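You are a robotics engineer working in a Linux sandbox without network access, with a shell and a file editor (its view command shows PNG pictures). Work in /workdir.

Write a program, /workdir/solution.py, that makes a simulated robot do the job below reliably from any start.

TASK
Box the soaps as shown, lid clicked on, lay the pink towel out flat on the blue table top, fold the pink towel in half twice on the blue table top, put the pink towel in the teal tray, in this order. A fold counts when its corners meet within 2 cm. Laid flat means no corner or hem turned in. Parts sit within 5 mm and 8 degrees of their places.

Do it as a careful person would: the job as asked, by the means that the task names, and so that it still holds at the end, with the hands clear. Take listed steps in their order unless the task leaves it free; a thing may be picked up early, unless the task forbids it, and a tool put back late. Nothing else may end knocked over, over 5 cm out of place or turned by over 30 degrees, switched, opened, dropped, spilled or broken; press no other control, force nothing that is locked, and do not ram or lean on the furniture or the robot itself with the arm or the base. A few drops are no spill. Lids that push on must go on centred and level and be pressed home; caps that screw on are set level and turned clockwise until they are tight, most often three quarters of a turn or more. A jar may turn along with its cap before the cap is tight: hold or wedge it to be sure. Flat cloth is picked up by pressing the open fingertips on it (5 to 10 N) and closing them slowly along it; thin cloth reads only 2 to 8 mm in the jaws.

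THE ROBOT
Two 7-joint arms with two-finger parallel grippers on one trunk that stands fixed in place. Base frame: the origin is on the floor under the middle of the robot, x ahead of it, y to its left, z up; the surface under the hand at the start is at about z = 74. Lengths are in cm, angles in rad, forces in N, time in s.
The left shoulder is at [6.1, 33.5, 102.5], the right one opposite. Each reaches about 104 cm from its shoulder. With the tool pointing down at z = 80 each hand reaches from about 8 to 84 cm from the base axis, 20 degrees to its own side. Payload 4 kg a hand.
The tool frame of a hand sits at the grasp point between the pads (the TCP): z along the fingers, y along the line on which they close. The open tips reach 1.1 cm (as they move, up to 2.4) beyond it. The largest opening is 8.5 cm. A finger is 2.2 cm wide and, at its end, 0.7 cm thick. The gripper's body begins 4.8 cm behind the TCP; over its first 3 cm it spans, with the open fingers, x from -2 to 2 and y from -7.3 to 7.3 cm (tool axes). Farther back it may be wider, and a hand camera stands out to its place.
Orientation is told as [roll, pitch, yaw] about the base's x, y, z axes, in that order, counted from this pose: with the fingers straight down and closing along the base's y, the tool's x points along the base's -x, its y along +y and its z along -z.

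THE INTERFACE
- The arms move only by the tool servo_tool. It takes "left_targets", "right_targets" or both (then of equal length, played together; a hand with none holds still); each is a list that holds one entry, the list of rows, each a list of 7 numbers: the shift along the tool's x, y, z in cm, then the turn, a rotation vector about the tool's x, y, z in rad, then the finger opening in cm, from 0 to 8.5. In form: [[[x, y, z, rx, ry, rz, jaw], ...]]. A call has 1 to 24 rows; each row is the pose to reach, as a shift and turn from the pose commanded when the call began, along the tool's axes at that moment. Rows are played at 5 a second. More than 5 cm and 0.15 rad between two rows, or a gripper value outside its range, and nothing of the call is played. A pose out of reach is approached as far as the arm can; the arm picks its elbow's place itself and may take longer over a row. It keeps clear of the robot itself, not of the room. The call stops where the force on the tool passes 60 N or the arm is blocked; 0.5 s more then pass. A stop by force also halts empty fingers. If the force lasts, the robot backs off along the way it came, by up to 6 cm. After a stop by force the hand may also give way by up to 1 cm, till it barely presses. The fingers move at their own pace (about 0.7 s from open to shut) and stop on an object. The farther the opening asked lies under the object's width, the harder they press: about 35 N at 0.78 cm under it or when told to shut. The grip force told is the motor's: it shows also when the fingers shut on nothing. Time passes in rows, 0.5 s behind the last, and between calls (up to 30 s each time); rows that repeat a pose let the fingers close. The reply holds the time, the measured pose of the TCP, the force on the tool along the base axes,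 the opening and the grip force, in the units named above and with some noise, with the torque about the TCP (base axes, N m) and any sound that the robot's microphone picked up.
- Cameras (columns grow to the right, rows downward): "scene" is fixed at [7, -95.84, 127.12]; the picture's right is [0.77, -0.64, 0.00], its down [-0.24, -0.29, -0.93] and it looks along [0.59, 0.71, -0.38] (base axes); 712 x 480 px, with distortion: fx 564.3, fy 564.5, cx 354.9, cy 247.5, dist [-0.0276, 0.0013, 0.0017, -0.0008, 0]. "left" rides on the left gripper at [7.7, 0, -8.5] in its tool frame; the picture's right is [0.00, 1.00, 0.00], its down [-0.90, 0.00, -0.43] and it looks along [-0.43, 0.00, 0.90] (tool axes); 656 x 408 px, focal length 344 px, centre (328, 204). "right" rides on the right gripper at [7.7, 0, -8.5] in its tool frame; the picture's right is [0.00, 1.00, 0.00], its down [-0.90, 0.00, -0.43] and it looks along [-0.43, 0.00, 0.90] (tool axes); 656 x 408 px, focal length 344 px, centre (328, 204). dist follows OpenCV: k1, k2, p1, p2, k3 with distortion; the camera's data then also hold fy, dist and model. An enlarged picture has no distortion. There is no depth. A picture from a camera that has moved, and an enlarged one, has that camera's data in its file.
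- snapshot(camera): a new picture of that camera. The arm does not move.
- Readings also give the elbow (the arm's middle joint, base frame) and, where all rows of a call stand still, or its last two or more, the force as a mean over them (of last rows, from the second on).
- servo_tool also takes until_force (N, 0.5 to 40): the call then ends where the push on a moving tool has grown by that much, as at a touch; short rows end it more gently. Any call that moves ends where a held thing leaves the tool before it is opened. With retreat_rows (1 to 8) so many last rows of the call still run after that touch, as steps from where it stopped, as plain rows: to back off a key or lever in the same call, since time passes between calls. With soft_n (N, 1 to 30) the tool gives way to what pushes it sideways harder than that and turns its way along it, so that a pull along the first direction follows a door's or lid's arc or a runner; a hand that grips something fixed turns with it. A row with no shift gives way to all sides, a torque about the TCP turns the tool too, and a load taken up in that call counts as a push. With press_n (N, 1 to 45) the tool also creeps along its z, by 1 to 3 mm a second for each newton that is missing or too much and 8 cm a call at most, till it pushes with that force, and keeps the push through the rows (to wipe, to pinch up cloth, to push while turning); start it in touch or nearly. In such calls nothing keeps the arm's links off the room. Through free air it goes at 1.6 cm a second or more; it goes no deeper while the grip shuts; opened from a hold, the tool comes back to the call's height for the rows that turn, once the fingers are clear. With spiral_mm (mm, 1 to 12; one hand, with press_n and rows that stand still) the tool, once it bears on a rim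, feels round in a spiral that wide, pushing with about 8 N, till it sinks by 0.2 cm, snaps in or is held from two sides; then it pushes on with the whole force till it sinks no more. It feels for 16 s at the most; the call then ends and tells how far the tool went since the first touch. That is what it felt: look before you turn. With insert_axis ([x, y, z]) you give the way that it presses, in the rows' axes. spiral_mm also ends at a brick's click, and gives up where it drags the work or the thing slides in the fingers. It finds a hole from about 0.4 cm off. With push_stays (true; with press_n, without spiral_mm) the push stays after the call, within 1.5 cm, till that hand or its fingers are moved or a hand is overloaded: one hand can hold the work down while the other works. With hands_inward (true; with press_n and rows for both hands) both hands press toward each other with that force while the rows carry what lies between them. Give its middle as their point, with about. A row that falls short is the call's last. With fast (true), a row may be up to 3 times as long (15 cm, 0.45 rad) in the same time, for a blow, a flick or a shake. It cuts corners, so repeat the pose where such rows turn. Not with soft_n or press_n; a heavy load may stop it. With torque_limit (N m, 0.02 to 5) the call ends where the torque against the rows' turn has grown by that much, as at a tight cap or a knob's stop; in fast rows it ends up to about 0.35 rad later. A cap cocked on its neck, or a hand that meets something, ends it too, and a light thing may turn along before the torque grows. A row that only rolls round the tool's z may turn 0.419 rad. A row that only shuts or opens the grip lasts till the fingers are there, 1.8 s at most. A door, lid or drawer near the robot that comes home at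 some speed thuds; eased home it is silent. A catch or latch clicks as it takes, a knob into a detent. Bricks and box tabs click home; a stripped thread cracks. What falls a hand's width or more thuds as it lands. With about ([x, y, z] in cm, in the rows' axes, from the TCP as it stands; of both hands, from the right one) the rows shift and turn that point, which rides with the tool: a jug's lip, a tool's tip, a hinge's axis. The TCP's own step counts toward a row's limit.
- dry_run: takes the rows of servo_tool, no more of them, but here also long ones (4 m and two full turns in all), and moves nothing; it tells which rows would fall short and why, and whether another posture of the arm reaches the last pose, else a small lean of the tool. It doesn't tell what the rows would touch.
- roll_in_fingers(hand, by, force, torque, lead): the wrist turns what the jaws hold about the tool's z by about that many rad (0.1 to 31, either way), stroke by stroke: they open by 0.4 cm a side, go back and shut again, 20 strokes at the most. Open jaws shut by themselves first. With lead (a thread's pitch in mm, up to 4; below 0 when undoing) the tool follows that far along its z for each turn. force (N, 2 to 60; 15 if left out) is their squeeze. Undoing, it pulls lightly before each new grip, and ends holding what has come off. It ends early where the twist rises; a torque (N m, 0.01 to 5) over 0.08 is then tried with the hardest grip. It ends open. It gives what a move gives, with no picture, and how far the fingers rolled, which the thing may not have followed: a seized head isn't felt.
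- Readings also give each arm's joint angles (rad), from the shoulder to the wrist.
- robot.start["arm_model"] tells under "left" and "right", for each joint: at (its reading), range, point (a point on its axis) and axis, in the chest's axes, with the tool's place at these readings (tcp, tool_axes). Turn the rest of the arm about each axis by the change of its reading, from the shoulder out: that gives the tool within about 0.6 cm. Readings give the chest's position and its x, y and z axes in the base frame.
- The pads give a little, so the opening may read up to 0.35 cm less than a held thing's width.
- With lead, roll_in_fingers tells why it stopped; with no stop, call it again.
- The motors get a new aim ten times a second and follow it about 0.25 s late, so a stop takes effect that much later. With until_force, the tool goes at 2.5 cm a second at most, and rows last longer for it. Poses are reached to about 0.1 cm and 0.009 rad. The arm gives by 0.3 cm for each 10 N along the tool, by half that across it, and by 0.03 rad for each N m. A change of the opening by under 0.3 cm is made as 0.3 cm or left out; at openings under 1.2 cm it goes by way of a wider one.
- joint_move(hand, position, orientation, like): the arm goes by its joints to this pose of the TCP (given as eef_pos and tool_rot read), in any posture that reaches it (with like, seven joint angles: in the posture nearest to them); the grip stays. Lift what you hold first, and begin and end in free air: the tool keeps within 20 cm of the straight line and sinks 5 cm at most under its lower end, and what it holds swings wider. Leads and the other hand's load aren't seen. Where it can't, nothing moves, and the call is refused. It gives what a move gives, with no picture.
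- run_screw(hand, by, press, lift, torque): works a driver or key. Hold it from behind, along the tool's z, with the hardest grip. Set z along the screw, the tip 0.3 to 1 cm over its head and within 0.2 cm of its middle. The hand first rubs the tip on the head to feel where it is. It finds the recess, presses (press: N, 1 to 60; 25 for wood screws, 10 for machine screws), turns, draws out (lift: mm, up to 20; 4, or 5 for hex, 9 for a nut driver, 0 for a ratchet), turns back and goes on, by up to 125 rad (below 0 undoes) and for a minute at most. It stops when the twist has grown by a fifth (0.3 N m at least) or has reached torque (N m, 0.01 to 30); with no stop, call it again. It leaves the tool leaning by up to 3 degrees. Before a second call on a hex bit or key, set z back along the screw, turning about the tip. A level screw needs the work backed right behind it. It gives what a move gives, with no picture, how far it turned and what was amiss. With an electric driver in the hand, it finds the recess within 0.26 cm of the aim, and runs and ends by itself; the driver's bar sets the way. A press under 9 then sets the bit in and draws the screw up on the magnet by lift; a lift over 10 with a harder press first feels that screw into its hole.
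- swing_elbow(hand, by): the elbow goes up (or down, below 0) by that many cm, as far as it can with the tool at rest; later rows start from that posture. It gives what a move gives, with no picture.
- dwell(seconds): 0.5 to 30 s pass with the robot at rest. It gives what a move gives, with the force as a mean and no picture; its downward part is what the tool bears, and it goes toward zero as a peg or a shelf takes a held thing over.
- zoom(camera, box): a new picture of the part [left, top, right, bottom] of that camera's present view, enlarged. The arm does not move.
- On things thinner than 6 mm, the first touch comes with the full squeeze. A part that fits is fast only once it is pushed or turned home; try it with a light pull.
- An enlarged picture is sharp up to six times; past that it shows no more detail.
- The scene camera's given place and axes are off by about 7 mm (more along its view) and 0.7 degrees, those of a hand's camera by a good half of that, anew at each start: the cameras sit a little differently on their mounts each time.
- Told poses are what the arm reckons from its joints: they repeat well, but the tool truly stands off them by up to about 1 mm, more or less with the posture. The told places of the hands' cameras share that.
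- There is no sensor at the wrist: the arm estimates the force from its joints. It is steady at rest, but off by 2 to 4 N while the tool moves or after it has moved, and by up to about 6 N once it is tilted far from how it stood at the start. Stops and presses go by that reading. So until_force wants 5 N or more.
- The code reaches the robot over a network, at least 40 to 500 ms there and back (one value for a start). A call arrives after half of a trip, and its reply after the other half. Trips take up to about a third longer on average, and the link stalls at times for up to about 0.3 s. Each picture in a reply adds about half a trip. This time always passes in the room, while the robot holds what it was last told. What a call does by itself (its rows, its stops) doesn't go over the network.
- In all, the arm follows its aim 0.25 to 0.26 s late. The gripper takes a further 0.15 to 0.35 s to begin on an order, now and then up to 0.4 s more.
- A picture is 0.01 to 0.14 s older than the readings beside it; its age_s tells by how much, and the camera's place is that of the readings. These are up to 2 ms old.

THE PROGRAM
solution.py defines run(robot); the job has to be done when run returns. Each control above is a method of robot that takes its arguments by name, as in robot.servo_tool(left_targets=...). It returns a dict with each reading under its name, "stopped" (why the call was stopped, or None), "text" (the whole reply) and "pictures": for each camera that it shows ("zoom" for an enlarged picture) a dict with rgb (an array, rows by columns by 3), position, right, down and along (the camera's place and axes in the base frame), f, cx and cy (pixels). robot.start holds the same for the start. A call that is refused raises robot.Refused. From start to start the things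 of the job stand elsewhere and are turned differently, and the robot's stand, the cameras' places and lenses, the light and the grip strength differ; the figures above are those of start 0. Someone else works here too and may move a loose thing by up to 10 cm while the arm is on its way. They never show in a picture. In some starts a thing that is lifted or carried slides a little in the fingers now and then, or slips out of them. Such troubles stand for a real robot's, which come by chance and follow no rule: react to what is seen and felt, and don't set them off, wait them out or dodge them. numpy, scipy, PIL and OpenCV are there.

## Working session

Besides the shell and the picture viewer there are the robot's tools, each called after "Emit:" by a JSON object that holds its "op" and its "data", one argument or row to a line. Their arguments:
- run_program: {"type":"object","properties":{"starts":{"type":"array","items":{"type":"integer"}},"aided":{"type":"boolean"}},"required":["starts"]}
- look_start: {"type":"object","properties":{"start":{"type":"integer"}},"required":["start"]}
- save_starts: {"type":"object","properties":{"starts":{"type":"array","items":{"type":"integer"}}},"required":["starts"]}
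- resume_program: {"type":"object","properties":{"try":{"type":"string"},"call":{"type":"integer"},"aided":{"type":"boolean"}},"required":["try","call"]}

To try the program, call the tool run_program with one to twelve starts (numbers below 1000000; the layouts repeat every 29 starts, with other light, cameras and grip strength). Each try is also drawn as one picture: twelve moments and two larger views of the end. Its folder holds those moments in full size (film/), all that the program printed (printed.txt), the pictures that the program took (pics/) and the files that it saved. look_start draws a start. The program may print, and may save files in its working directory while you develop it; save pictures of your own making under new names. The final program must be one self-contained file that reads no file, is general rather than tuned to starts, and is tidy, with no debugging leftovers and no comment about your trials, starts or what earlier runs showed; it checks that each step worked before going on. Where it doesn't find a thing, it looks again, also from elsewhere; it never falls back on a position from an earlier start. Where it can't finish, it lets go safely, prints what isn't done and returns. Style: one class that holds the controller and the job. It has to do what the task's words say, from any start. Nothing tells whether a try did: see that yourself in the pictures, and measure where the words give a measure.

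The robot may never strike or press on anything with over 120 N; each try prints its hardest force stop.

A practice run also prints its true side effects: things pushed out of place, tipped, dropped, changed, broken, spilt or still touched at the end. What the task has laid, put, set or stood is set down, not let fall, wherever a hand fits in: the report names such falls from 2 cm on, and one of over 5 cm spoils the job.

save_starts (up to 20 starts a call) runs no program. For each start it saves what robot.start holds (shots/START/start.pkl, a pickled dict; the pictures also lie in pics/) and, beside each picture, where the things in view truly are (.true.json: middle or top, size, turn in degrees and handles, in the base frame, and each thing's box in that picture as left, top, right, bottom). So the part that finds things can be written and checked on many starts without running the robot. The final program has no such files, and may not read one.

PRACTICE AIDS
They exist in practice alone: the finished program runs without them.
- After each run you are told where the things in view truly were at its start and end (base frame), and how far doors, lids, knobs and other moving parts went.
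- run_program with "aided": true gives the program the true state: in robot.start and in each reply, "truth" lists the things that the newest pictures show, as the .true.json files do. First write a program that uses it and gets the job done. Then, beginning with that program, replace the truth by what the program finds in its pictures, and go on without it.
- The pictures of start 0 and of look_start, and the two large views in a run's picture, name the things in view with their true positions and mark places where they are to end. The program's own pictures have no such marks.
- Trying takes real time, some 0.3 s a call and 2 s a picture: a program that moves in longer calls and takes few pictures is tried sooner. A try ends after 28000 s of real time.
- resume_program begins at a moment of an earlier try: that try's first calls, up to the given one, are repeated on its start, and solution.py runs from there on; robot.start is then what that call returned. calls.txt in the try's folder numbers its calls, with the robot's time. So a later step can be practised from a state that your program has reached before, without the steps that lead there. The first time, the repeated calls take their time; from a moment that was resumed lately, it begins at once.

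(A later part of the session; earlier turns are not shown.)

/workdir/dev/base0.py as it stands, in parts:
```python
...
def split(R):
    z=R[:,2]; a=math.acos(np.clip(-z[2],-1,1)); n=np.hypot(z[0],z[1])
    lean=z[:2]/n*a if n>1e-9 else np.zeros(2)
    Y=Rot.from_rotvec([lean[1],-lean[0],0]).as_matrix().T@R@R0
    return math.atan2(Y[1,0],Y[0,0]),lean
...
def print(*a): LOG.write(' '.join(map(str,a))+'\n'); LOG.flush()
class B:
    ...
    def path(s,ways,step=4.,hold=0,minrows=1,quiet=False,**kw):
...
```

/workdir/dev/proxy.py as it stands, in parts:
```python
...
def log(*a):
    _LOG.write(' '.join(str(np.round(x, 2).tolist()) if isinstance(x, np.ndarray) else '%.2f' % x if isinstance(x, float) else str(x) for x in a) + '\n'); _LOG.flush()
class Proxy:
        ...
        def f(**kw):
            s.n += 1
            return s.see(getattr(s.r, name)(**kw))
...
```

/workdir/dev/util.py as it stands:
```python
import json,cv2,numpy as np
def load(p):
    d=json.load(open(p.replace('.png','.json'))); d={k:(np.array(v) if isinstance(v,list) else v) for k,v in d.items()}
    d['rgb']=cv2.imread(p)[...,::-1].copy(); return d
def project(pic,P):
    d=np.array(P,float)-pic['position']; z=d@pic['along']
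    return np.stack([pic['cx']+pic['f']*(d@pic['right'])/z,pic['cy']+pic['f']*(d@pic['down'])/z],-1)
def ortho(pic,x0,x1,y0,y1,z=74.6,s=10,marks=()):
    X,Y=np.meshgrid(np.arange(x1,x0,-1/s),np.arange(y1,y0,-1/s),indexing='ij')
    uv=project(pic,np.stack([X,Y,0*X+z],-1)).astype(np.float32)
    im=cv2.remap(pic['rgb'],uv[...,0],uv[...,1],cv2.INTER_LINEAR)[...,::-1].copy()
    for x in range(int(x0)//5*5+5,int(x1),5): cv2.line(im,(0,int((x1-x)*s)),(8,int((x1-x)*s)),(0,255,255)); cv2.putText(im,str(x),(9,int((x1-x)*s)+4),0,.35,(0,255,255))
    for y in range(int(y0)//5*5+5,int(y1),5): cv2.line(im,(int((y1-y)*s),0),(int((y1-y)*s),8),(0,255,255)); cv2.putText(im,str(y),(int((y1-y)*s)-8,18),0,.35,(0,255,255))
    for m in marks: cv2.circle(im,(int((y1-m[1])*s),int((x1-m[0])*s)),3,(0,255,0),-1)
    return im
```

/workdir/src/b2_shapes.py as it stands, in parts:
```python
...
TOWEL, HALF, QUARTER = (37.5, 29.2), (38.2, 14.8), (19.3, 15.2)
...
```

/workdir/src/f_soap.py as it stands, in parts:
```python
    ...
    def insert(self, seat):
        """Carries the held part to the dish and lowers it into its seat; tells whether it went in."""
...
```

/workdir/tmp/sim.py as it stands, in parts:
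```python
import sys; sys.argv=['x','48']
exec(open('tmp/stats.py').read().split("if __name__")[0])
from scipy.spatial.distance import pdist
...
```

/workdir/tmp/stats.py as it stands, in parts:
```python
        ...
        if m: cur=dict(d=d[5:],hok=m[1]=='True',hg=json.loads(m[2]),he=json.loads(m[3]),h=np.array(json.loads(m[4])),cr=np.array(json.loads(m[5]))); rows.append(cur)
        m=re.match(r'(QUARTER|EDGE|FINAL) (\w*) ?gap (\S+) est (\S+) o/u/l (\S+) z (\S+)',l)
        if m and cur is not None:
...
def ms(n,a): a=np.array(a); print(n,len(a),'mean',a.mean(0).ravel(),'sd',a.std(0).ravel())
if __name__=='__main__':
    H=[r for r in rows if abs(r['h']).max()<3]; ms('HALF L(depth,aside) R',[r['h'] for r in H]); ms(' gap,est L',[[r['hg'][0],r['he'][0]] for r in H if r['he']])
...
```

```bash
cd /workdir && grep -v "^      TRUE\|quadrangle\|make_room\|   ! " runs/059_start122/log.txt | cut -c1-150 | sed -n 1,140p
```

```text
#1 8s settle_posture left [44,26.00,104] -> None 
#2 16s settle_posture right [44,-26.00,104] -> None 
#33 83s install grid [0,0,0.40] -> None 
#48 112s install soap [3.30,0,0.90] -> None 
#63 140s install soap [-3.30,0,0.90] -> None 
#80 176s install lid [0,0,1.20] -> None 
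DUMP boxed call 80
#86 184s see_towel  -> towel 
 #103 212s park_box  -> True 
#109 220s see_towel  -> towel 
#118 244s pinch  -> [] l [54.3,3.9,77.4,4.3] w0.26 r [59.8,-19.0,77.4,2.1] w0.38
#134 277s lay_out  -> None l [64.3,21.4,84.8,3.9] w6.05 r [64.3,-13.3,85.1,2.4] w6.02
#141 288s see_towel  -> towel 
#149 308s smooth_out [[37.4, 19.8], [42.0, -17.7], [69.6, -14.4], [67.1, 20.6]] -> None 
#154 318s see_towel  -> towel 
#162 340s pinch  -> [] l [40.3,17.7,78.0,4.7] w0.38 r [43.5,-15.2,77.9,1.7] w0.32
#175 371s lay_out  -> None l [64.0,21.8,84.7,4.7] w6.02 r [63.9,-14.1,84.6,1.6] w6.02
#182 384s see_towel  -> towel 
#189 403s smooth_out [[35.9, 21.1], [37.4, -16.7], [66.3, -14.8], [65.6, 21.9]] -> None 
#194 413s see_towel  -> towel 
FLAT open 1.00 top 74.60 t 413
DUMP flat1 call 194
#201 436s pinch  -> [] l [65.5,20.6,77.6,4.7] w0.26 r [65.5,-14.0,77.8,1.6] w0.26
HALF True gaps [1.0,0.4] est [0.9,0.4] L,R [[-0.7,-0.7],[0.2,-0.3]] crept [[1.3,0.2],[0.0,0.1]]
#219 467s see_towel 75.10 -> towel 
#226 488s pinch  -> [] l [43.9,17.7,78.1,3.2] w0.99 r [46.0,-38.0,99.0,3.1] w8.51
  seen [[0.0,-0.0],[-0.1,0.5],[-1.7,0.3],[-0.1,0.5],[0.0,0.2]]
QUARTER False gap 1.60 est [1.8] o/u/l [[-1.3,-0.2],[-0.1,0.2],[0.3,-0.1]] z [2.2,1.8,1.2,0.3]
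 #242 528s see_towel 75.20 -> towel 
  #249 555s pinch  -> [] l [45.7,-11.9,78.8,3.1] w0.70 r [46.0,-38.1,99.0,3.1] w8.51
 #254 569s turn_back {left:[[45.6, -15.7],[0.0, 1.0]]} 37.50 76.40 4.40 -> None 
 #256 572s see_towel 75.20 -> towel 
  #262 596s pinch  -> [] l [31.2,-6.0,115.2,3.1] w8.48 r [42.3,-9.9,78.3,4.7] w0.51
 #267 613s turn_back {right:[[38.5, -9.9],[1.0, 0.0]]} 29.20 75.20 3.40 -> None 
#267 613s unfold  -> None 
#274 622s see_towel  -> towel 
#282 646s pinch  -> [] l [47.6,16.0,78.1,2.3] w0.45 r [68.7,-10.4,78.1,2.4] w0.45
#297 679s lay_out  -> None l [63.9,23.1,84.7,1.6] w5.95 r [64.2,-15.2,84.4,1.6] w6.05
#304 691s see_towel  -> towel 
#312 714s pinch  -> [] l [52.8,24.6,77.9,4.6] w0.35 r [46.9,-7.8,77.8,4.5] w0.29
#324 743s lay_out  -> None l [63.9,21.2,84.5,4.7] w6.02 r [63.9,-13.5,84.5,4.7] w6.02
#331 755s see_towel  -> towel 
#338 774s smooth_out [[38.6, 24.8], [36.3, -13.0], [65.0, -15.0], [67.1, 22.0]] -> None 
#343 784s see_towel  -> towel 
#351 807s pinch  -> [] l [40.8,21.2,77.9,4.6] w0.29 r [40.2,-12.4,77.7,1.6] w0.29
#364 837s lay_out  -> None l [63.9,22.4,84.9,4.7] w6.02 r [63.9,-14.6,85.1,1.6] w6.05
#371 849s see_towel  -> towel 
#379 872s pinch  -> [] l [39.6,19.8,77.9,4.7] w0.35 r [40.4,-13.6,77.9,1.6] w0.32
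#391 900s lay_out  -> None l [64.0,21.2,84.6,4.7] w6.05 r [63.9,-12.9,84.4,1.6] w6.02
#398 912s see_towel  -> towel 
#405 932s smooth_out [[38.3, 23.6], [37.5, -13.7], [66.5, -14.3], [66.8, 22.5]] -> None 
#410 942s see_towel  -> towel 
#418 965s pinch  -> [] l [40.1,21.3,77.7,4.7] w0.26 r [39.8,-11.8,77.8,1.6] w0.29
#430 995s lay_out  -> None l [63.8,21.1,84.8,4.7] w6.02 r [64.0,-13.2,85.1,1.6] w6.05
#437 1007s see_towel  -> towel 
#444 1026s smooth_out [[35.9, 21.9], [37.1, -16.0], [65.8, -14.6], [64.9, 22.9]] -> None 
#449 1036s see_towel  -> towel 
FLAT open 1.00 top 74.60 t 1036
DUMP flat2 call 449
#456 1058s pinch  -> [] l [65.6,21.7,77.7,4.7] w0.26 r [65.8,-13.1,77.9,1.6] w0.26
HALF True gaps [1.0,0.2] est [0.9,0.9] L,R [[0.4,-0.9],[0.1,-0.2]] crept [[0.7,0.4],[-0.5,0.2]]
#472 1086s see_towel 75.10 -> towel 
#479 1106s pinch  -> [] l [44.4,18.8,78.0,3.1] w1.09 r [46.0,-38.0,99.0,3.1] w8.51
  seen [[-0.1,0.7],[0.3,0.6],[-1.4,0.9],[0.2,1.1],[0.3,1.0]]
QUARTER False gap 1.40 est [1.7] o/u/l [[-1.2,0.0],[0.1,-0.2],[0.2,-0.0]] z [2.5,1.6,1.0,0.3]
 #495 1147s see_towel 75.20 -> towel 
  #502 1166s pinch  -> [] l [45.5,-11.1,78.9,3.1] w0.45 r [46.0,-38.0,99.1,3.1] w8.51
 #507 1181s turn_back {left:[[45.4, -15.0],[0.0, 1.0]]} 37.50 76.40 4.40 -> None 
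 #509 1184s see_towel 75.20 -> towel 
  #515 1201s pinch  -> [] l [31.1,-5.6,115.0,3.1] w8.51 r [41.2,-11.3,78.6,4.7] w0.38
 #520 1217s turn_back {right:[[37.5, -11.1],[1.0, -0.0]]} 29.20 75.20 3.40 -> None 
#520 1217s unfold  -> None 
#527 1225s see_towel  -> towel 
#536 1250s pinch  -> [] l [40.4,19.4,77.9,4.7] w0.35 r [43.3,-13.8,77.9,1.7] w0.26
#548 1285s lay_out  -> None l [64.0,20.8,85.0,4.7] w6.05 r [64.2,-13.0,84.9,1.6] w6.02
#555 1297s see_towel  -> towel 
#563 1318s smooth_out [[38.7, 24.3], [36.4, -13.6], [65.3, -14.6], [66.6, 21.9]] -> None 
#568 1328s see_towel  -> towel 
#575 1346s smooth_out [[38.8, 22.9], [37.9, -14.6], [66.0, -14.3], [67.7, 22.2]] -> None 
#580 1356s see_towel  -> towel 
FLAT open 1.00 top 75.20 t 1356
DUMP flat3 call 580
#588 1380s pinch  -> [] l [66.8,20.2,77.6,4.7] w0.26 r [66.7,-14.1,77.6,1.6] w0.29
HALF True gaps [1.4,0.4] est [1.5,0.8] L,R [[-0.9,-1.1],[-0.2,-0.3]] crept [[0.2,0.2],[-0.3,-0.2]]
#605 1411s see_towel 75.10 -> towel 
#612 1430s pinch  -> [] l [43.8,17.7,78.0,3.2] w0.77 r [46.0,-38.0,99.0,3.1] w8.51
  seen [[0.4,0.6],[0.3,1.1],[-1.4,0.6],[0.3,1.1],[0.4,1.1]]
QUARTER False gap 1.93 est [1.8] o/u/l [[-1.1,-0.0],[0.7,0.7],[0.3,0.3]] z [2.3,1.4,0.8,0.3]
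 #628 1471s see_towel 75.20 -> towel 
#628 1471s unfold  -> None 
#633 1477s see_towel  -> towel 
#643 1505s pinch  -> [left] l [51.2,1.4,87.6,3.0] w4.03 r [39.8,-13.7,87.7,1.5] w4.03
#648 1514s see_towel  -> towel 
#657 1539s pinch  -> [] l [40.5,1.8,78.7,1.5] w0.35 r [51.0,-13.6,78.7,3.2] w0.70
#668 1571s lay_out  -> None l [64.3,17.7,83.9,1.6] w6.08 r [64.0,-9.6,84.2,1.6] w6.08
#675 1584s see_towel  -> towel 
#683 1606s pinch  -> [] l [62.2,19.5,78.1,2.1] w0.48 r [64.5,-5.0,78.0,1.5] w0.48
#694 1640s lay_out  -> None l [64.0,18.2,84.8,1.6] w6.05 r [64.1,-10.0,84.7,1.6] w6.08
#701 1652s see_towel  -> towel 
#710 1675s pinch  -> [] l [38.3,11.8,77.8,2.2] w0.29 r [59.0,-14.2,77.8,2.2] w0.38
#722 1705s lay_out  -> None l [64.0,21.0,85.2,1.6] w6.05 r [64.0,-13.0,85.2,1.6] w6.08
#729 1717s see_towel  -> towel 
#737 1739s smooth_out [[36.4, 22.1], [38.5, -15.6], [66.0, -13.5], [63.3, 23.3]] -> None 
#742 1748s see_towel  -> towel 
#750 1769s smooth_out [[38.0, 22.9], [38.5, -14.6], [66.6, -13.1], [67.8, 24.1]] -> None 
#755 1778s see_towel  -> towel 
FLAT open 1.00 top 75.10 t 1778
DUMP flat4 call 755
#763 1802s pinch  -> [] l [66.4,22.2,77.4,4.7] w0.77 r [66.4,-12.5,77.6,1.6] w0.29
HALF True gaps [1.0,0.4] est [1.6,0.9] L,R [[-0.1,-1.0],[-0.4,-0.2]] crept [[-0.6,0.1],[-0.1,0.0]]
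#780 1833s see_towel 75.10 -> towel 
#787 1852s pinch  -> [] l [43.4,19.0,78.2,3.2] w0.83 r [46.0,-38.0,98.9,3.1] w8.51
  seen [[0.2,0.7],[0.2,1.5],[-1.6,1.3],[0.2,1.5],[0.2,1.5]]
QUARTER False gap 1.90 est [2.0] o/u/l [[-1.4,0.9],[0.5,0.9],[0.1,0.5]] z [2.9,1.2,0.8,0.3]
 #803 1893s see_towel 75.20 -> towel 
  #810 1912s pinch  -> [] l [46.3,-10.4,79.0,3.1] w0.38 r [45.9,-38.0,99.0,3.1] w8.51
 #815 1927s turn_back {left:[[46.2, -14.3],[0.0, 1.0]]} 37.50 76.40 4.40 -> None 
  #817 1936s settle_posture left [46,38.00,99] -> None 
 #819 1940s see_towel 75.20 -> towel 
#819 1940s unfold  -> None 
#824 1948s see_towel  -> towel 
#833 1973s pinch  -> [] l [40.6,22.7,77.9,4.6] w0.26 r [40.6,-11.6,78.2,1.6] w0.38
#855 2015s lay_out  -> None l [64.1,23.1,85.3,4.7] w6.05 r [64.2,-15.2,85.3,1.6] w5.95
#862 2027s see_towel  -> towel 
#871 2050s pinch  -> [] l [43.0,-1.3,77.8,2.5] w0.29 r [62.5,-15.6,77.5,2.8] w0.29
#881 2077s lay_out  -> None l [63.9,18.1,85.0,1.6] w6.02 r [64.2,-9.7,85.2,1.6] w6.05
#888 2089s see_towel  -> towel 
#897 2115s pinch  -> [] l [38.9,17.5,78.1,4.7] w0.45 r [39.8,-8.8,78.1,1.6] w0.67
 #907 2142s trail left -> None l [60.6,18.1,87.8,4.7] w4.00 r [46.0,-37.9,99.1,3.1] w8.48
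#907 2142s lay_out  -> None l [60.6,18.1,87.8,4.7] w4.00 r [46.0,-37.9,99.1,3.1] w8.48
#912 2150s see_towel  -> towel 
#917 2162s pinch  -> [right,left] l [41.2,4.8,122.4,3.2] w3.90 r [46.1,-3.2,94.9,1.9] w3.97
#922 2170s see_towel  -> towel 
#931 2197s pinch  -> [] l [60.7,19.6,77.4,4.2] w0.51 r [53.3,-3.9,78.2,4.3] w0.38
#943 2225s lay_out  -> None l [64.3,18.2,84.6,3.9] w6.08 r [64.2,-10.2,85.1,4.7] w6.02
#950 2236s see_towel  -> towel 
#958 2261s pinch  -> [] l [64.1,16.0,77.7,4.6] w0.38 r [63.1,-10.0,77.8,1.5] w0.38
#967 2289s lay_out  -> None l [64.0,17.7,84.4,4.7] w6.02 r [63.8,-9.7,84.7,1.6] w6.02
#974 2301s see_towel  -> towel 
#983 2326s pinch  -> [] l [39.7,-8.2,77.7,3.1] w0.29 r [63.3,-8.4,78.1,3.3] w0.32
```

```bash
cd /workdir && cat > tmp/st2.py <<'E'
import sys; sys.argv=['x','53']
src=open('tmp/stats.py').read().split("if __name__")[0].replace("        m=re.match(r'(QUARTER","        m=re.match(r'  area (\\S+) lean (\\S+)',l)\n        if m and cur: cur['lean']=float(m[2])\n        m=re.search(r'take_folded.* w([0-9.]+)$',l.strip())\n        if m and cur: cur['w']=float(m[1])\n        m=re.search(r'pinch  -> \\[\\] l \\S+ w(\\S+) r \\[4[56]',l)\n        if m and cur and 'q' not in cur: cur['w2']=float(m[1])\n        m=re.match(r'(QUARTER")
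exec(src)
F=[r for r in rows if 'f' in r and r['fg']<4]
for r in sorted(F,key=lambda r:r.get('lean',0)):
    print(r['d'],r.get('lean'),'w',r.get('w'),'q',r['q'][:,0],'e',r['e'][:,0] if 'e' in r else None,'f',r['f'][:,0],'d',(r['f']-r['q'])[:,0],'z',r['qz'][0],r['fz'][0])
Q=[r for r in rows if 'q' in r and r['qg']<4.5 and int(r['d'][:3])>=55]
D=np.array([[r['q'][1,0]-r['q'][0,0],r['qz'][0],r['qz'][1],r['h'][0,1],r.get('w2',1),r['q'][0,0],r['q'][1,0],r['h'][0,0]] for r in Q])
print('D zo zu La w2 o u Ld');print(D.mean(0),D.std(0));print(np.corrcoef(D.T))
E
python3 tmp/st2.py
```

```text
059_start131 0.33 w 0.99 q [-0.5  0.6  0.3] e [-0.7  0.6  0.5] f [-0.9  0.6  0.6] d [-0.4  0.   0.3] z 2.1 2.5
055_start15 0.38 w 0.99 q [-1.1 -0.  -0. ] e [-1.1 -0.  -0. ] f [-0.5  0.   0.3] d [0.6 0.  0.3] z 3.0 3.5
054_start7 0.4 w 1.04 q [-0.3  0.3  0.1] e [-0.3  0.4  0.2] f [-0.8 -0.1 -0.1] d [-0.5 -0.4 -0.2] z 2.4 3.2
055_start65 0.41 w 0.95 q [-0.4  0.9  0.2] e [-0.6  0.8  0.2] f [-1.6  0.2  0. ] d [-1.2 -0.7 -0.2] z 2.2 3.0
059_start123 0.41 w 0.96 q [-0.6  0.8 -0.1] e [-0.6  0.8  0.1] f [-1.7  0.5 -0.3] d [-1.1 -0.3 -0.2] z 2.3 2.7
059_start123 0.41 w 0.96 q [-0.5  1.   0.7] e [-0.7  1.   0.7] f [-1.6  0.3  0.5] d [-1.1 -0.7 -0.2] z 2.3 2.8
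059_start123 0.41 w 1.0 q [-0.9  0.4 -0.1] e [-0.7  0.6  0.3] f [-0.9  0.1 -0.2] d [ 0.  -0.3 -0.1] z 2.6 3.0
055_start68 0.42 w 0.96 q [-0.9  0.7  0.3] e [-1.3  0.5  0.3] f [-1.7  0.  -0.1] d [-0.8 -0.7 -0.4] z 2.2 2.6
058_start97 0.42 w 1.0 q [-0.4  1.   0.5] e [-0.6  0.8  0.5] f [-1.3  0.7  0.2] d [-0.9 -0.3 -0.3] z 2.5 3.0
053_start10 0.43 w 0.96 q [-0.8  0.4 -0.1] e [-0.7  0.4  0.1] f [-0.2  0.3  0. ] d [ 0.6 -0.1  0.1] z 2.1 3.0
059_start126 0.43 w 1.0 q [-0.6  0.2  0.3] e [-0.7  0.2  0.4] f [-0.   0.3  0.4] d [0.6 0.1 0.1] z 2.1 2.5
054_start31 0.46 w 0.92 q [-0.3  1.  -0. ] e [-0.4  0.9 -0. ] f [-0.7  0.9 -0.5] d [-0.4 -0.1 -0.5] z 2.3 2.7
055_start60 0.46 w 0.99 q [-0.7  0.5  0.3] e [-0.9  0.4  0.4] f [-1.3  0.1  0.2] d [-0.6 -0.4 -0.1] z 2.2 2.5
058_start89 0.46 w 1.04 q [-0.8  0.7  0.3] e [-1.   0.6  0.3] f [-0.6  0.7  0.6] d [0.2 0.  0.3] z 2.1 2.5
054_start4 0.5 w 1.08 q [-0.5  0.5  0.3] e [-0.7  0.3  0.2] f [-0.7  0.2  0.1] d [-0.2 -0.3 -0.2] z 2.3 2.7
058_start91 0.5 w 1.12 q [-0.6  0.5 -0.1] e [-0.6  0.5  0. ] f [-1.   0.4 -0.1] d [-0.4 -0.1  0. ] z 2.2 2.9
058_start91 0.5 w 1.04 q [-0.4  0.9 -0.3] e [-0.5  0.8 -0.3] f [-0.8  1.1 -0.1] d [-0.4  0.2  0.2] z 2.4 2.8
059_start120 0.5 w 0.96 q [-0.1  1.3  0.2] e [-0.3  1.1  0.1] f [-0.5  1.4 -0.1] d [-0.4  0.1 -0.3] z 2.3 2.5
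059_start120 0.5 w 0.99 q [-0.6  0.8  0.6] e [-0.8  0.8  0.6] f [-1.5  0.4  0.1] d [-0.9 -0.4 -0.5] z 2.1 3.0
053_start9 0.52 w 1.04 q [-0.7  0.4  0.2] e [-0.7  0.3  0.4] f [-0.3  0.1  0.1] d [ 0.4 -0.3 -0.1] z 1.8 2.1
058_start96 0.52 w 0.96 q [-0.3  0.6  0.4] e [-0.5  0.5  0.4] f [-0.4  0.5  0.3] d [-0.1 -0.1 -0.1] z 2.3 2.5
059_start125 0.52 w 1.06 q [-0.7  0.2  0.2] e [-0.7  0.4  0.5] f [-0.5  0.3  0.3] d [0.2 0.1 0.1] z 2.2 2.5
054_start6 0.53 w 0.96 q [-0.7  0.9 -0. ] e [-0.9  0.7  0.1] f [-1.2  0.7 -0.3] d [-0.5 -0.2 -0.3] z 2.2 2.8
058_start93 0.53 w 1.01 q [-0.3  0.9  0.3] e [-0.4  0.8  0.3] f [-0.7  0.7  0.3] d [-0.4 -0.2  0. ] z 2.3 3.1
059_start122 0.53 w 0.96 q [-0.8  0.2  0.1] e [-0.8  0.3  0.1] f [-0.8  0.1  0.1] d [ 0.  -0.1  0. ] z 2.7 3.2
053_start0 0.6 w 0.95 q [-0.4  0.6 -0.4] e [-0.6  0.4 -0.2] f [-1.   0.6 -0.2] d [-0.6  0.   0.2] z 2.6 3.3
054_start11 0.6 w 1.05 q [-0.9 -0.1 -0.1] e [-1.  -0.1  0. ] f [-0.8 -0.3 -0.3] d [ 0.1 -0.2 -0.2] z 2.1 2.7
054_start12 0.6 w 1.05 q [-1.6 -0.   0.1] e [-2.  -0.1  0.2] f [-1.5 -0.1  0.1] d [ 0.1 -0.1  0. ] z 2.1 2.4
054_start14 0.6 w 0.93 q [-0.2  1.4  0.8] e [-0.3  1.3  0.8] f [-0.9  1.   0.5] d [-0.7 -0.4 -0.3] z 2.5 2.9
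054_start5 0.6 w 0.97 q [-1.   0.1  0.1] e [-1.   0.2  0.2] f [-0.5  0.3  0.3] d [0.5 0.2 0.2] z 2.6 2.9
054_start8 0.6 w 1.04 q [-0.6  0.5  0.5] e [-0.6  0.6  0.7] f [-0.2  0.3  0.5] d [ 0.4 -0.2  0. ] z 2.2 2.8
055_start13 0.6 w 1.11 q [-0.4  0.3  0.2] e [-0.6  0.3  0.2] f [-0.9 -0.1  0.1] d [-0.5 -0.4 -0.1] z 2.2 2.7
055_start30 0.6 w 0.99 q [-0.8  0.   0.1] e [-0.8  0.1  0.3] f [-1.7 -1.1 -0.6] d [-0.9 -1.1 -0.7] z 2.1 2.4
055_start58 0.6 w 1.01 q [-0.5  0.9 -0.3] e [-0.4  0.9 -0.2] f [-0.5  1.3 -0.2] d [0.  0.4 0.1] z 3.0 3.7
055_start61 0.6 w 1.0 q [-0.5  0.7 -0.2] e [-0.6  0.6 -0.1] f [-0.5  1.   0. ] d [0.  0.3 0.2] z 2.4 2.9
055_start63 0.6 w 0.99 q [-0.2  1.1  0.2] e [-0.2  1.   0.3] f [-1.2  0.8 -0.1] d [-1.  -0.3 -0.3] z 2.1 2.5
055_start66 0.6 w 1.01 q [0.4 1.  0.5] e [0.2 1.  0.6] f [0.9 1.  0.8] d [0.5 0.  0.3] z 2.0 2.4
055_start70 0.6 w 1.01 q [-1.   0.6 -0.3] e [-1.   0.5 -0.1] f [-0.2  0.3  0.2] d [ 0.8 -0.3  0.5] z 2.1 2.7
058_start101 0.6 w 1.04 q [0.  0.8 0.4] e [-0.2  0.8  0.6] f [0.5 0.8 0.7] d [0.5 0.  0.3] z 2.5 2.9
058_start87 0.6 w 1.09 q [-0.7  0.4 -0.2] e [-0.8  0.4 -0.1] f [-1.   0.1 -0.1] d [-0.3 -0.3  0.1] z 2.3 2.9
058_start87 0.6 w 1.09 q [-0.9  0.2 -0.2] e [-0.6  0.7  0.3] f [-0.3  0.5  0.4] d [0.6 0.3 0.6] z 2.2 2.7
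058_start88 0.6 w 0.95 q [ 0.1  0.3 -0. ] e [0.1 0.5 0.2] f [0.2 0.3 0.3] d [0.1 0.  0.3] z 2.1 2.5
058_start90 0.6 w 1.09 q [-0.1  1.1  0.3] e [-0.2  1.2  0.5] f [-0.3  1.1  0.5] d [-0.2  0.   0.2] z 2.0 2.4
058_start92 0.6 w 0.99 q [-0.2  0.6  0.1] e [0.1 1.  0.5] f [-0.1  0.5  0.3] d [ 0.1 -0.1  0.2] z 2.5 2.9
059_start121 0.6 w 0.97 q [-0.4  0.7 -0.2] e [-0.6  0.5 -0.2] f [-1.2  0.2 -0.4] d [-0.8 -0.5 -0.2] z 2.3 2.7
059_start121 0.6 w 0.99 q [-0.7  0.4  0.2] e [-0.5  0.5  0.3] f [-0.5  0.3  0.1] d [ 0.2 -0.1 -0.1] z 2.6 3.0
059_start124 0.6 w 0.96 q [-0.1  0.9  0.6] e [-0.3  1.   0.8] f [0.2 0.9 1. ] d [0.3 0.  0.4] z 2.2 2.6
059_start127 0.6 w 1.03 q [0.1 0.9 0.2] e [0.1 0.9 0.4] f [0.2 0.6 0.3] d [ 0.1 -0.3  0.1] z 2.0 2.3
059_start128 0.6 w 0.99 q [-0.9  0.5 -0.3] e [-0.9  0.6 -0. ] f [-0.2  0.4  0.2] d [ 0.7 -0.1  0.5] z 2.1 2.3
059_start129 0.6 w 0.96 q [-0.5  0.5  0. ] e [-0.6  0.6  0.3] f [-0.1  0.8  0.5] d [0.4 0.3 0.5] z 2.1 2.4
059_start130 0.6 w 1.04 q [0.  1.2 0.3] e [0.  1.1 0.4] f [-0.4  1.1 -0.1] d [-0.4 -0.1 -0.4] z 2.3 2.9
D zo zu La w2 o u Ld
[ 1.4   2.49  1.42 -1.04  0.87 -0.69  0.71 -0.29] [0.58 0.43 0.27 0.27 0.23 0.77 0.5  0.4 ]
[[ 1.    0.52 -0.05  0.11  0.02 -0.77 -0.03 -0.14]
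 [ 0.52  1.   -0.14 -0.23 -0.17 -0.37  0.03 -0.12]
 [-0.05 -0.14  1.    0.13  0.21 -0.29 -0.51 -0.13]
 [ 0.11 -0.23  0.13  1.    0.19 -0.29 -0.33 -0.  ]
 [ 0.02 -0.17  0.21  0.19  1.   -0.21 -0.3   0.03]
 [-0.77 -0.37 -0.29 -0.29 -0.21  1.    0.66  0.1 ]
 [-0.03  0.03 -0.51 -0.33 -0.3   0.66  1.   -0.01]
 [-0.14 -0.12 -0.13 -0.    0.03  0.1  -0.01  1.  ]]
```

```bash
cd /workdir && cat dev/off.py | head -60; ls runs/059_start122/pics | grep zoom | head -50; grep -n "QUARTER" -B3 runs/059_start122/log.txt | grep -v TRUE | cut -c1-100 | head -30
```

```text
import sys,glob,time,pickle,types,os,json; sys.path.insert(0,'/workdir/dev')
import os as _o; _o.path.exists("/workdir/tmp/m.png") and _o.remove("/workdir/tmp/m.png")
from util import load
_F=[f for f in sorted(glob.glob('/workdir/src/*.py'))]
exec(''.join(open(f).read() for f in _F))
def job():
    return SoapAndTowelJob(types.SimpleNamespace(start={'chest position':[0,0,102.48]}))
def runpics(D):
    S=pickle.load(open(D+'/shots.pkl','rb')); F=sorted(glob.glob(D+'/pics/*.png'),key=lambda f:(int(f.split('/')[-1].split('_')[0]),f)); out=[]
    k=0
    for s in S:
        for c in sorted(s['cams']):
            f=F[k]; k+=1
            assert c in f,(c,f)
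            out.append(Record(f=f,cam=c,truth=s['truth'],reading=s['reading'],n=s['n']))
    return out
COL={'pink':(180,100,255),'blue':(160,80,30),'teal':(200,200,0),'green':(0,200,0),'yellow':(0,220,255),'white':(255,255,255)}
def labels(v):
    im=np.zeros(v.rgb.shape,np.uint8)
    for c,m in v.masks.items(): im[m]=COL[c]
    im[v.hidden]=im[v.hidden]//2+np.array([0,0,80],np.uint8); return im
def bgr(v): return np.clip(v.rgb[...,::-1]*100,0,255).astype(np.uint8).copy()
def mont(ims,cols,scale=1,out='/workdir/tmp/m.png'):
    h=max(i.shape[0] for i in ims); w=max(i.shape[1] for i in ims)
    ims=[cv2.copyMakeBorder(i,0,h-i.shape[0],0,w-i.shape[1],0) for i in ims]
    while len(ims)%cols: ims.append(ims[0]*0)
    m=np.vstack([np.hstack(ims[i:i+cols]) for i in range(0,len(ims),cols)])
    cv2.imwrite(out,cv2.resize(m,None,fx=scale,fy=scale,interpolation=cv2.INTER_AREA))
def dev(j,p):
    if p.cam=='zoom': p.cam=min(HANDS,key=lambda h:np.linalg.norm(load(p.f)['position']-np.array(p.reading[h+'_eef_pos'])))
    j.reading.update(p.reading); pic=load(p.f)
    if p.cam+'_eef_pos' not in p.reading:
        A=np.array([pic[k] for k in('right','down','along')]).T@np.array([[0,1,0],[-.904,0,-.427],[-.427,0,.904]])
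        j.reading.update({p.cam+'_eef_pos':pic['position']-A@[7.7,0,-8.5],p.cam+'_tool_rot':Rotation.from_matrix(A@POINTING_DOWN).as_euler('xyz'),p.cam+'_gripper_width':8.5})
    return j.develop(p.cam,pic)
NAME={'soap dish':'dish','soap dish lid':'lid','drain grid':'grid','green soap':'soap','teal tray':'tray'}
def truths(P):
    T={}
    for p in P:
        for t in p.truth or []:
            if t['name'] in NAME: T[(NAME[t['name']],tuple(t['centre']))]=t
    return [Record(kind=k,frame=lying(c,math.radians(t['yaw'])),true=np.array([c[0],c[1],math.radians(t['yaw'])])) for (k,c),t in T.items()]
def err(t): return np.round([*(t.frame[:2,3]-t.true[:2]),math.degrees(nearest(yaw_of(t.frame)-t.true[2],0,PI))],2).tolist()
def draw(j,v,things,im=None,s=1):
    im=bgr(v) if im is None else im
    im=cv2.resize(im,None,fx=s,fy=s,interpolation=cv2.INTER_CUBIC)
    for t in things:
        for pc in KINDS[t.kind].pieces:
            h=cv2.convexHull(((j.project(v,carry(t.frame,pc))+.5)*s-.5).astype(np.float32))
            cv2.polylines(im,[np.clip(h*16,-1e5,1e5).astype(np.int32)],True,(0,0,255),1,cv2.LINE_AA,4)
    c,_=cv2.findContours(cv2.resize(v.hidden,None,fx=s,fy=s),0,1); cv2.drawContours(im,c,-1,(0,255,0),1)
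    return im
def restore(D,name='boxed'):
    P=runpics(D); j=job(); vars(j).update(pickle.load(open(D+'/'+name+'.pkl','rb'))); return j,P
def topview(j,v,c,z,R=22,s=10):
    x,y=np.meshgrid(np.arange(R,-R,-1/s),np.arange(R,-R,-1/s),indexing='ij')
    im=np.clip(j.sample(v.rgb,j.project(v,np.stack([x+c[0],y+c[1],x*0+z],-1)))[...,::-1]*110,0,255).astype(np.uint8).copy()
    return im,lambda q:(int(round((R-(q[1]-c[1]))*s)),int(round((R-(q[0]-c[0]))*s)))
def show_towel(j,v,tw,C=None,z=75,R=22,s=10):
    im,px=topview(j,v,tw.area.mean(0),z,R,s)
1154_zoom.json
1154_zoom.png
1157_zoom.json
1157_zoom.png
1170_zoom.json
1170_zoom.png
1181_zoom.json
1181_zoom.png
1389_zoom.json
1389_zoom.png
1392_zoom.json
1392_zoom.png
1405_zoom.json
1405_zoom.png
1415_zoom.json
1415_zoom.png
1597_zoom.json
1597_zoom.png
1601_zoom.json
1601_zoom.png
1614_zoom.json
1614_zoom.png
1624_zoom.json
1624_zoom.png
1823_zoom.json
1823_zoom.png
1826_zoom.json
1826_zoom.png
1941_zoom.json
1941_zoom.png
1944_zoom.json
1944_zoom.png
1957_zoom.json
1957_zoom.png
1967_zoom.json
1967_zoom.png
2063_zoom.json
2063_zoom.png
2066_zoom.json
2066_zoom.png
2079_zoom.json
2079_zoom.png
2090_zoom.json
2090_zoom.png
2203_zoom.json
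2203_zoom.png
2207_zoom.json
2207_zoom.png
2447_zoom.json
2447_zoom.png
46-#219 467s quadrangle towel -> {corners=[[37.5, 21.6], [38.0, -16.4], [52.7, -15.8], [52.6, 22.1]]
47-#226 488s pinch  -> [] l [43.9,17.7,78.1,3.2] w0.99 r [46.0,-38.0,99.0,3.1] w8.51
48-  seen [[0.0,-0.0],[-0.1,0.5],[-1.7,0.3],[-0.1,0.5],[0.0,0.2]]
49:QUARTER False gap 1.60 est [1.8] o/u/l [[-1.3,-0.2],[-0.1,0.2],[0.3,-0.1]] z [2.2,1.8,1.2,0.3]
--
115-#472 1086s quadrangle towel -> {corners=[[38.4, 22.9], [37.6, -15.1], [52.1, -15.4], [52.9, 22.9
116-#479 1106s pinch  -> [] l [44.4,18.8,78.0,3.1] w1.09 r [46.0,-38.0,99.0,3.1] w8.51
117-  seen [[-0.1,0.7],[0.3,0.6],[-1.4,0.9],[0.2,1.1],[0.3,1.0]]
118:QUARTER False gap 1.40 est [1.7] o/u/l [[-1.2,0.0],[0.1,-0.2],[0.2,-0.0]] z [2.5,1.6,1.0,0.3]
--
155-#605 1411s quadrangle towel -> {corners=[[38.3, 21.8], [38.5, -16.4], [52.1, -16.1], [51.6, 21.9
156-#612 1430s pinch  -> [] l [43.8,17.7,78.0,3.2] w0.77 r [46.0,-38.0,99.0,3.1] w8.51
157-  seen [[0.4,0.6],[0.3,1.1],[-1.4,0.6],[0.3,1.1],[0.4,1.1]]
158:QUARTER False gap 1.93 est [1.8] o/u/l [[-1.1,-0.0],[0.7,0.7],[0.3,0.3]] z [2.3,1.4,0.8,0.3]
--
205-#780 1833s quadrangle towel -> {corners=[[37.8, 22.9], [38.4, -14.9], [51.6, -14.6], [50.8, 23.2
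206-#787 1852s pinch  -> [] l [43.4,19.0,78.2,3.2] w0.83 r [46.0,-38.0,98.9,3.1] w8.51
207-  seen [[0.2,0.7],[0.2,1.5],[-1.6,1.3],[0.2,1.5],[0.2,1.5]]
208:QUARTER False gap 1.90 est [2.0] o/u/l [[-1.4,0.9],[0.5,0.9],[0.1,0.5]] z [2.9,1.2,0.8,0.3]
--
290-#1089 2597s quadrangle towel -> {corners=[[38.4, 21.7], [38.1, -15.9], [51.9, -15.6], [51.4, 21.
291-#1096 2617s pinch  -> [] l [43.8,17.7,78.0,3.1] w0.67 r [46.1,-38.0,99.0,3.1] w8.51
292-  seen [[0.0,0.6],[0.0,0.5],[-1.6,0.4],[-0.2,0.9],[0.3,-0.1]]
293:QUARTER False gap 1.77 est [2.0] o/u/l [[-1.1,-0.0],[0.6,-0.5],[-0.1,0.4]] z [3.0,1.4,0.9,0.3]
--
364-#1320 3170s quadrangle towel -> {corners=[[38.0, 23.4], [38.1, -14.6], [52.7, -14.6], [53.1, 23.
365-#1327 3190s pinch  -> [] l [44.3,19.4,78.0,3.1] w1.15 r [46.0,-38.0,98.8,3.1] w8.51
366-  seen [[0.3,0.6],[0.4,0.7],[-1.5,-0.2],[0.5,0.7],[0.6,0.7]]
367:QUARTER False gap 2.02 est [2.3] o/u/l [[-1.3,-0.5],[0.4,0.4],[0.6,0.2]] z [3.3,2.1,1.1,0.3]
--
```

```bash
cd /workdir && cat > tmp/qz.py <<'E'
import re,glob,sys,cv2,numpy as np
sys.path.insert(0,'dev')
ims=[]
for d in sorted(glob.glob('runs/059*')):
    Z=sorted(glob.glob(d+'/pics/*zoom.png'),key=lambda f:int(f.split('/')[-1].split('_')[0])); k=0
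    ev=[l for l in open(d+'/log.txt') if l.startswith(('HALF','QUARTER','FINAL'))]
    for l in ev:
        if l.startswith('HALF'): k+=2
        elif l.startswith('QUARTER'):
            k+=2
            if k<=len(Z):
                im=cv2.resize(cv2.imread(Z[k-1]),(390,240)); m=re.search(r'gap (\S+).*o/u/l (\S+) z \[(...)',l)
                cv2.putText(im,d[-3:]+' '+m[1]+' z'+m[3],(3,14),0,.5,(0,0,0),1); cv2.putText(im,m[2],(3,232),0,.5,(0,0,0),1); ims.append((float(m[1]),im))
        else: k+=1
ims=[i for g,i in sorted(ims,key=lambda x:-x[0])]
ims=ims[:14]+ims[-2:]
cv2.imwrite('tmp/m.png',np.vstack([np.hstack(ims[i:i+4]) for i in range(0,16,4)]))
E
python3 tmp/qz.py
```

```text
(no output)
```

View /workdir/tmp/m.png

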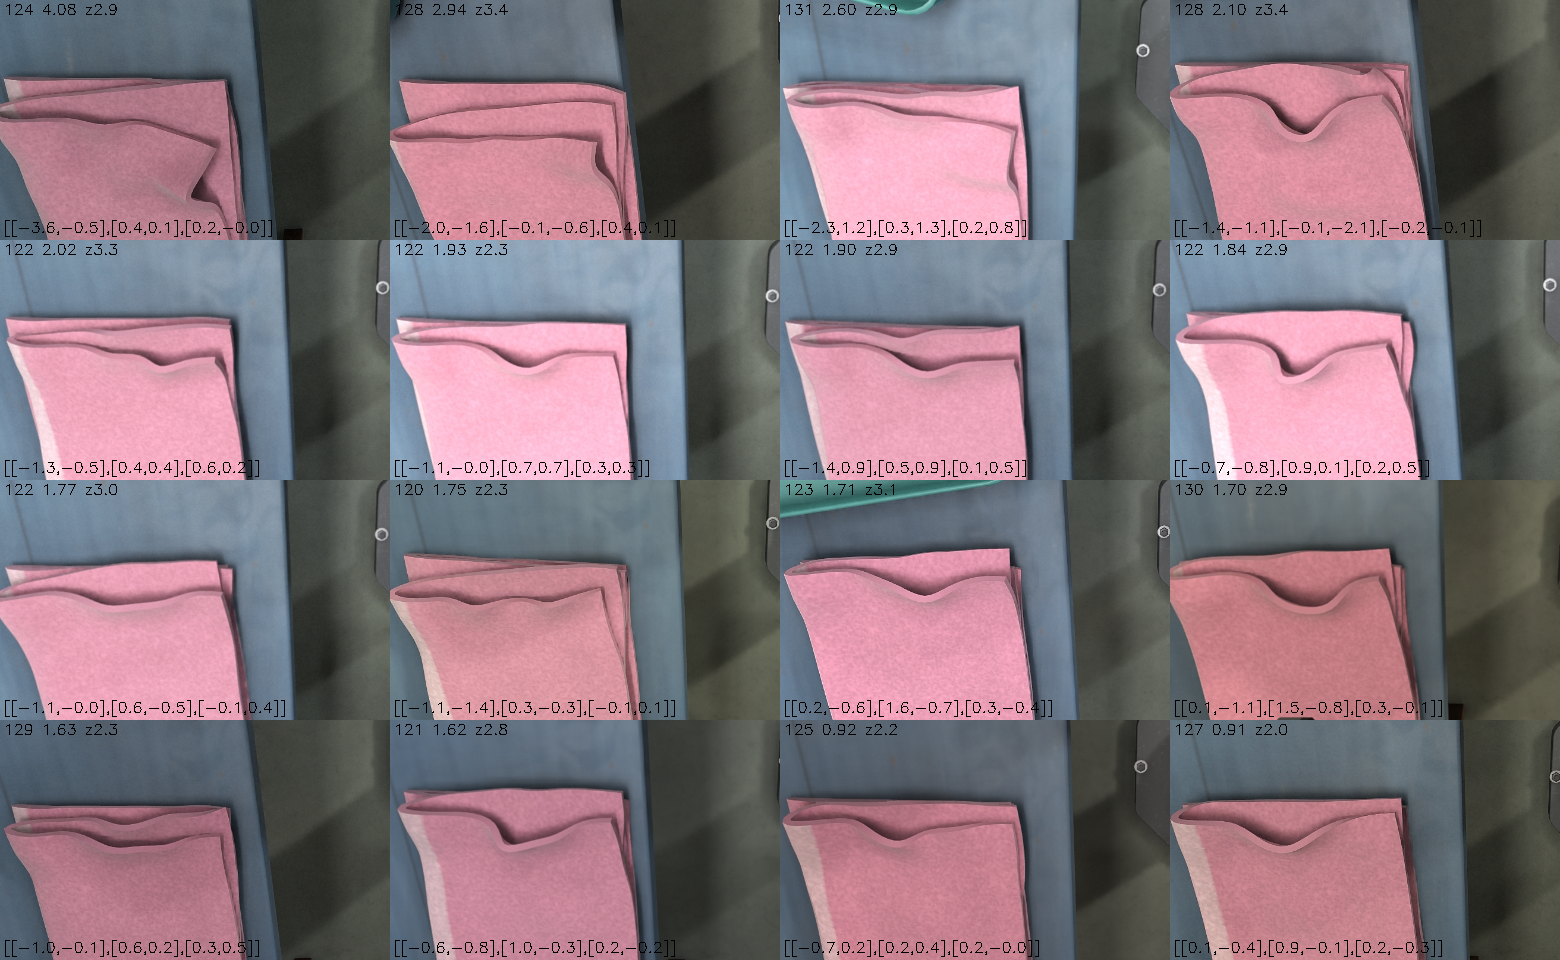

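```bash
cd /workdir && grep -ln "nudge\|NUDGE" dev/s_*.py; for d in runs/038*; do echo == $d; grep -i "nudge\|^N" $d/log.txt | cut -c1-200 | head -14; done; cat dev/s_c.py | cut -c1-220 | head -50
```

```text
dev/s_d.py
dev/s_p.py
== runs/038_start12
NUDGE half3X 3.00 4 [1.0, 0.0] w 0.74 rose [0.1, 0.0, 0.0, 2.0] moved [[0.2, 0.2], [0.0, 0.1], [0.0, 0.1], [1.2, 0.5]]
NUDGE half2Y 3.00 4 [1.0, 0.0] w 4.02 rose [0.0, 0.0, 0.0, 0.0] moved [[-0.6, -0.5], [-0.2, -0.5], [0.1, -0.4], [-0.7, -0.7]]
NUDGE half3Y 4.00 4 [1.0, 0.0] w 0.62 rose [-0.1, 0.0, 0.0, 1.2] moved [[3.1, 1.4], [-1.0, 2.2], [-1.0, 2.3], [0.1, 0.3]]
NUDGE half2X 4.00 7 [1.0, 0.0] w 0.39 rose [0.0, 0.0, 0.7, 0.0] moved [[-0.1, 0.0], [-1.0, 0.6], [1.1, 1.0], [0.1, 0.3]]
NUDGE half3X 2.20 7 [1.0, 0.0] w 4.02 rose [0.0, 0.0, 0.0, 0.0] moved [[-0.4, 0.1], [0.0, 0.0], [0.0, 0.0], [0.1, 0.7]]
NUDGE quarterY 3.00 4 [-3.2, 0.8] w 4.02 rose [0.0, 0.0, 0.0, 0.0] moved [[-0.5, -0.1], [0.0, -0.1], [-0.2, 0.1], [-0.2, -0.3]]
NUDGE quarterY 4.00 4 [-2.7, 0.8] w 0.47 rose [0.7, -0.2, 0.0, 0.1] moved [[-2.9, 1.6], [-0.1, -0.2], [-0.2, -0.3], [-0.3, -0.4]]
NUDGE quarterX 3.00 6 [0.1, -1.0] w 0.43 rose [1.8, 0.2, 0.1, 1.4] moved [[0.0, -1.2], [0.2, -0.3], [0.3, -0.3], [0.2, 0.0]]
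NUDGE quarterY 4.00 7 [0.0, 1.0] w 0.51 rose [1.8, 0.0, 0.0, 0.0] moved [[-0.1, 1.2], [0.1, -0.5], [0.2, -0.1], [0.3, -0.3]]
V=dict(f1=dict(taut=0.6,short=1.3,shear=1.0),f2=dict(at=0.42,short=5.1,lean=0.05,power=0.5),press=5,lean=0.6,inset=5.5)
exec(open('/workdir/tmp/variant.py').read())
def C(P): return np.array(P.T['pink towel'][0]['own_corners'])
def order(P,c): return np.linalg.norm(c[:,None]-C(P)[:,:2],axis=2).argmin(1)
def tray(P): t=P.T['teal tray'][0]; return 'tray %s %s'%(t['centre'][:2],t['yaw'])
def STAGES(j,P,stage):
    V['peek']=lambda tag: peek(j,P,tag)
    f=j.see_towel; n=[0]
    def g(*a):
        n[0]+=1
        if n[0]>16: raise RuntimeError('enough')
        r=f(*a); log('     ',tray(P)); return r
    j.see_towel=g
    def four(tag,k):
        T=C(P)[k,:2]; d=np.linalg.norm(T[:,None]-T,axis=2).max(); log(tag,'gap %.2f'%d,'outer',T[0]-T[1],'low-in',T[2]-T[1],'up-in',T[3]-T[1],'at',T[1]); return d
    j.survey(); j.stand_by('right'); j.box_soaps(); dump(j,P,'boxed')
    c=j.spread_towel(); dump(j,P,'flat'); k=order(P,c)
    j.fold_forward(c)
    s=j.quadrangle(j.see_towel(75.1)); c=s.corners; dump(j,P,'half'); T=C(P)[k,:2]; log('HALF left',T[3]-T[0],'right',T[2]-T[1],'sides',s.sides)
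    j.fold_sideways(c)
    s=j.quadrangle(j.see_towel(75.6)); c=s.corners; dump(j,P,'quarter'); four('QUARTER',k); log('QSIDES',s.sides,s.stray)
    if abs(s.sides-[20,15,20,15]).max()>3: return
    j.find_tray(); j.stand_by('right')
    c,l=j.bring_to_edge(c); dump(j,P,'edge'); four('EDGE near %.1f'%j.table.near,k)
    if j.take_folded(c):
        log('WIDTH',j.width('right')); j.lay_in_tray(c,l)
    j.overlook('right',j.tray.frame[:2,3],104); log(true_towel(P),tray(P)); print(four('FINAL',k))
```

```bash
cd /workdir && cat dev/s_d.py | cut -c1-260; grep -n "DUMP\|^QUARTER" runs/059_start122/log.txt | head -20; grep -n "" runs/059_start122/calls.txt | sed -n 228,245p | cut -c1-150
```

```text
def STAGES(j,P,stage):
    V['peek']=lambda tag: None
    f=j.see_towel; n=[0]
    def g(*a):
        n[0]+=1
        if n[0]>30: raise RuntimeError('enough')
        return f(*a)
    j.see_towel=g
    def four(tag):
        T=C(P)[k,:2]; d=np.linalg.norm(T[:,None]-T,axis=2).max(); log(tag,'gap %.2f'%d,'outer',T[0]-T[1],'low-in',T[2]-T[1],'up-in',T[3]-T[1],'at',T[1]); return T
    def close(p): j.overlook('left',p+[0,-3],92)
    j.survey(); j.stand_by('right'); j.box_soaps(); dump(j,P,'boxed')
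    for cycle in range(2):
        V['f1']=dict(taut=0.6,short=1.6,shear=(0,0.5)[(START+cycle)%2]); V['f2']['short']=5.6
        c=j.spread_towel(); dump(j,P,'flat%d'%cycle); k=order(P,c); F=C(P)[k,:2]
        if not j.fold_forward(c): continue
        s=j.quadrangle(j.see_towel(75.1)); c=s.corners; T=C(P)[k,:2]; log('HALF',V['f1']['shear'],'left',T[3]-T[0],'right',T[2]-T[1],'crept',(T-F)[:2],'sides',s.sides)
        j.overlook('left',c[0]+[0,3],92); close(c[1])
        j.fold_sideways(c); log('WIDTH',j.width('left'))
        s=j.quadrangle(j.see_towel(75.6)); c=s.corners; dump(j,P,'quarter%d'%cycle); close(c[1]); T=four('QUARTER')
        for i in range(2):
            d=T[1:].mean(0)-T[0]
            if np.linalg.norm(d)<0.6 or np.linalg.norm(d)>6: break
            j.shift_top('left',T[0]+[3.2,2.2],[1,0],d,76.4); close(c[1]); T=four('QNUDGED %s'%np.round(d,1).tolist())
        if cycle==0: j.unfold(); log('UNFOLDED')
    c=j.quadrangle(j.see_towel(75.6)).corners
    j.find_tray(); j.stand_by('right')
    c,l=j.bring_to_edge(c); dump(j,P,'edge'); four('EDGE near %.1f'%j.table.near)
    V['peek']=lambda tag: peek(j,P,tag)
    if j.take_folded(c):
        log('WIDTH',j.width('right')); j.lay_in_tray(c,l)
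    j.overlook('right',j.tray.frame[:2,3],104); log(true_towel(P),tray(P)); T=four('FINAL'); j.overlook('right',T[0]+[0,3],92)
8:DUMP boxed call 80
41:DUMP flat1 call 194
49:QUARTER False gap 1.60 est [1.8] o/u/l [[-1.3,-0.2],[-0.1,0.2],[0.3,-0.1]] z [2.2,1.8,1.2,0.3]
110:DUMP flat2 call 449
118:QUARTER False gap 1.40 est [1.7] o/u/l [[-1.2,0.0],[0.1,-0.2],[0.2,-0.0]] z [2.5,1.6,1.0,0.3]
150:DUMP flat3 call 580
158:QUARTER False gap 1.93 est [1.8] o/u/l [[-1.1,-0.0],[0.7,0.7],[0.3,0.3]] z [2.3,1.4,0.8,0.3]
200:DUMP flat4 call 755
208:QUARTER False gap 1.90 est [2.0] o/u/l [[-1.4,0.9],[0.5,0.9],[0.1,0.5]] z [2.9,1.2,0.8,0.3]
285:DUMP flat5 call 1065
293:QUARTER False gap 1.77 est [2.0] o/u/l [[-1.1,-0.0],[0.6,-0.5],[-0.1,0.4]] z [3.0,1.4,0.9,0.3]
359:DUMP flat6 call 1295
367:QUARTER False gap 2.02 est [2.3] o/u/l [[-1.3,-0.5],[0.4,0.4],[0.6,0.2]] z [3.3,2.1,1.1,0.3]
416:DUMP flat7 call 1499
424:QUARTER False gap 1.51 est [1.8] o/u/l [[-1.2,0.1],[0.2,0.3],[0.3,0.3]] z [2.7,1.6,1.0,0.3]
473:DUMP flat8 call 1722
507:DUMP flat9 call 1840
515:QUARTER False gap 1.41 est [1.9] o/u/l [[-1.4,-0.2],[-0.0,0.1],[-0.1,0.4]] z [2.8,1.6,0.9,0.3]
542:DUMP flat10 call 1961
550:QUARTER False gap 1.84 est [2.1] o/u/l [[-0.7,-0.8],[0.9,0.1],[0.2,0.5]] z [2.9,1.6,0.9,0.3]
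228:228 491.8 s snapshot
229:229 492.4 s zoom
230:230 496.1 s servo_tool
231:231 501.7 s servo_tool
232:232 503.9 s servo_tool
233:233 506.1 s servo_tool
234:234 510.9 s servo_tool
235:235 512.8 s servo_tool
236:236 516.5 s servo_tool
237:237 520.3 s servo_tool
238:238 520.6 s snapshot
239:239 521.2 s zoom
240:240 524.7 s servo_tool
241:241 528.5 s servo_tool
242:242 528.8 s snapshot
243:243 532.4 s servo_tool
244:244 535.8 s servo_tool
245:245 538.1 s servo_tool
```

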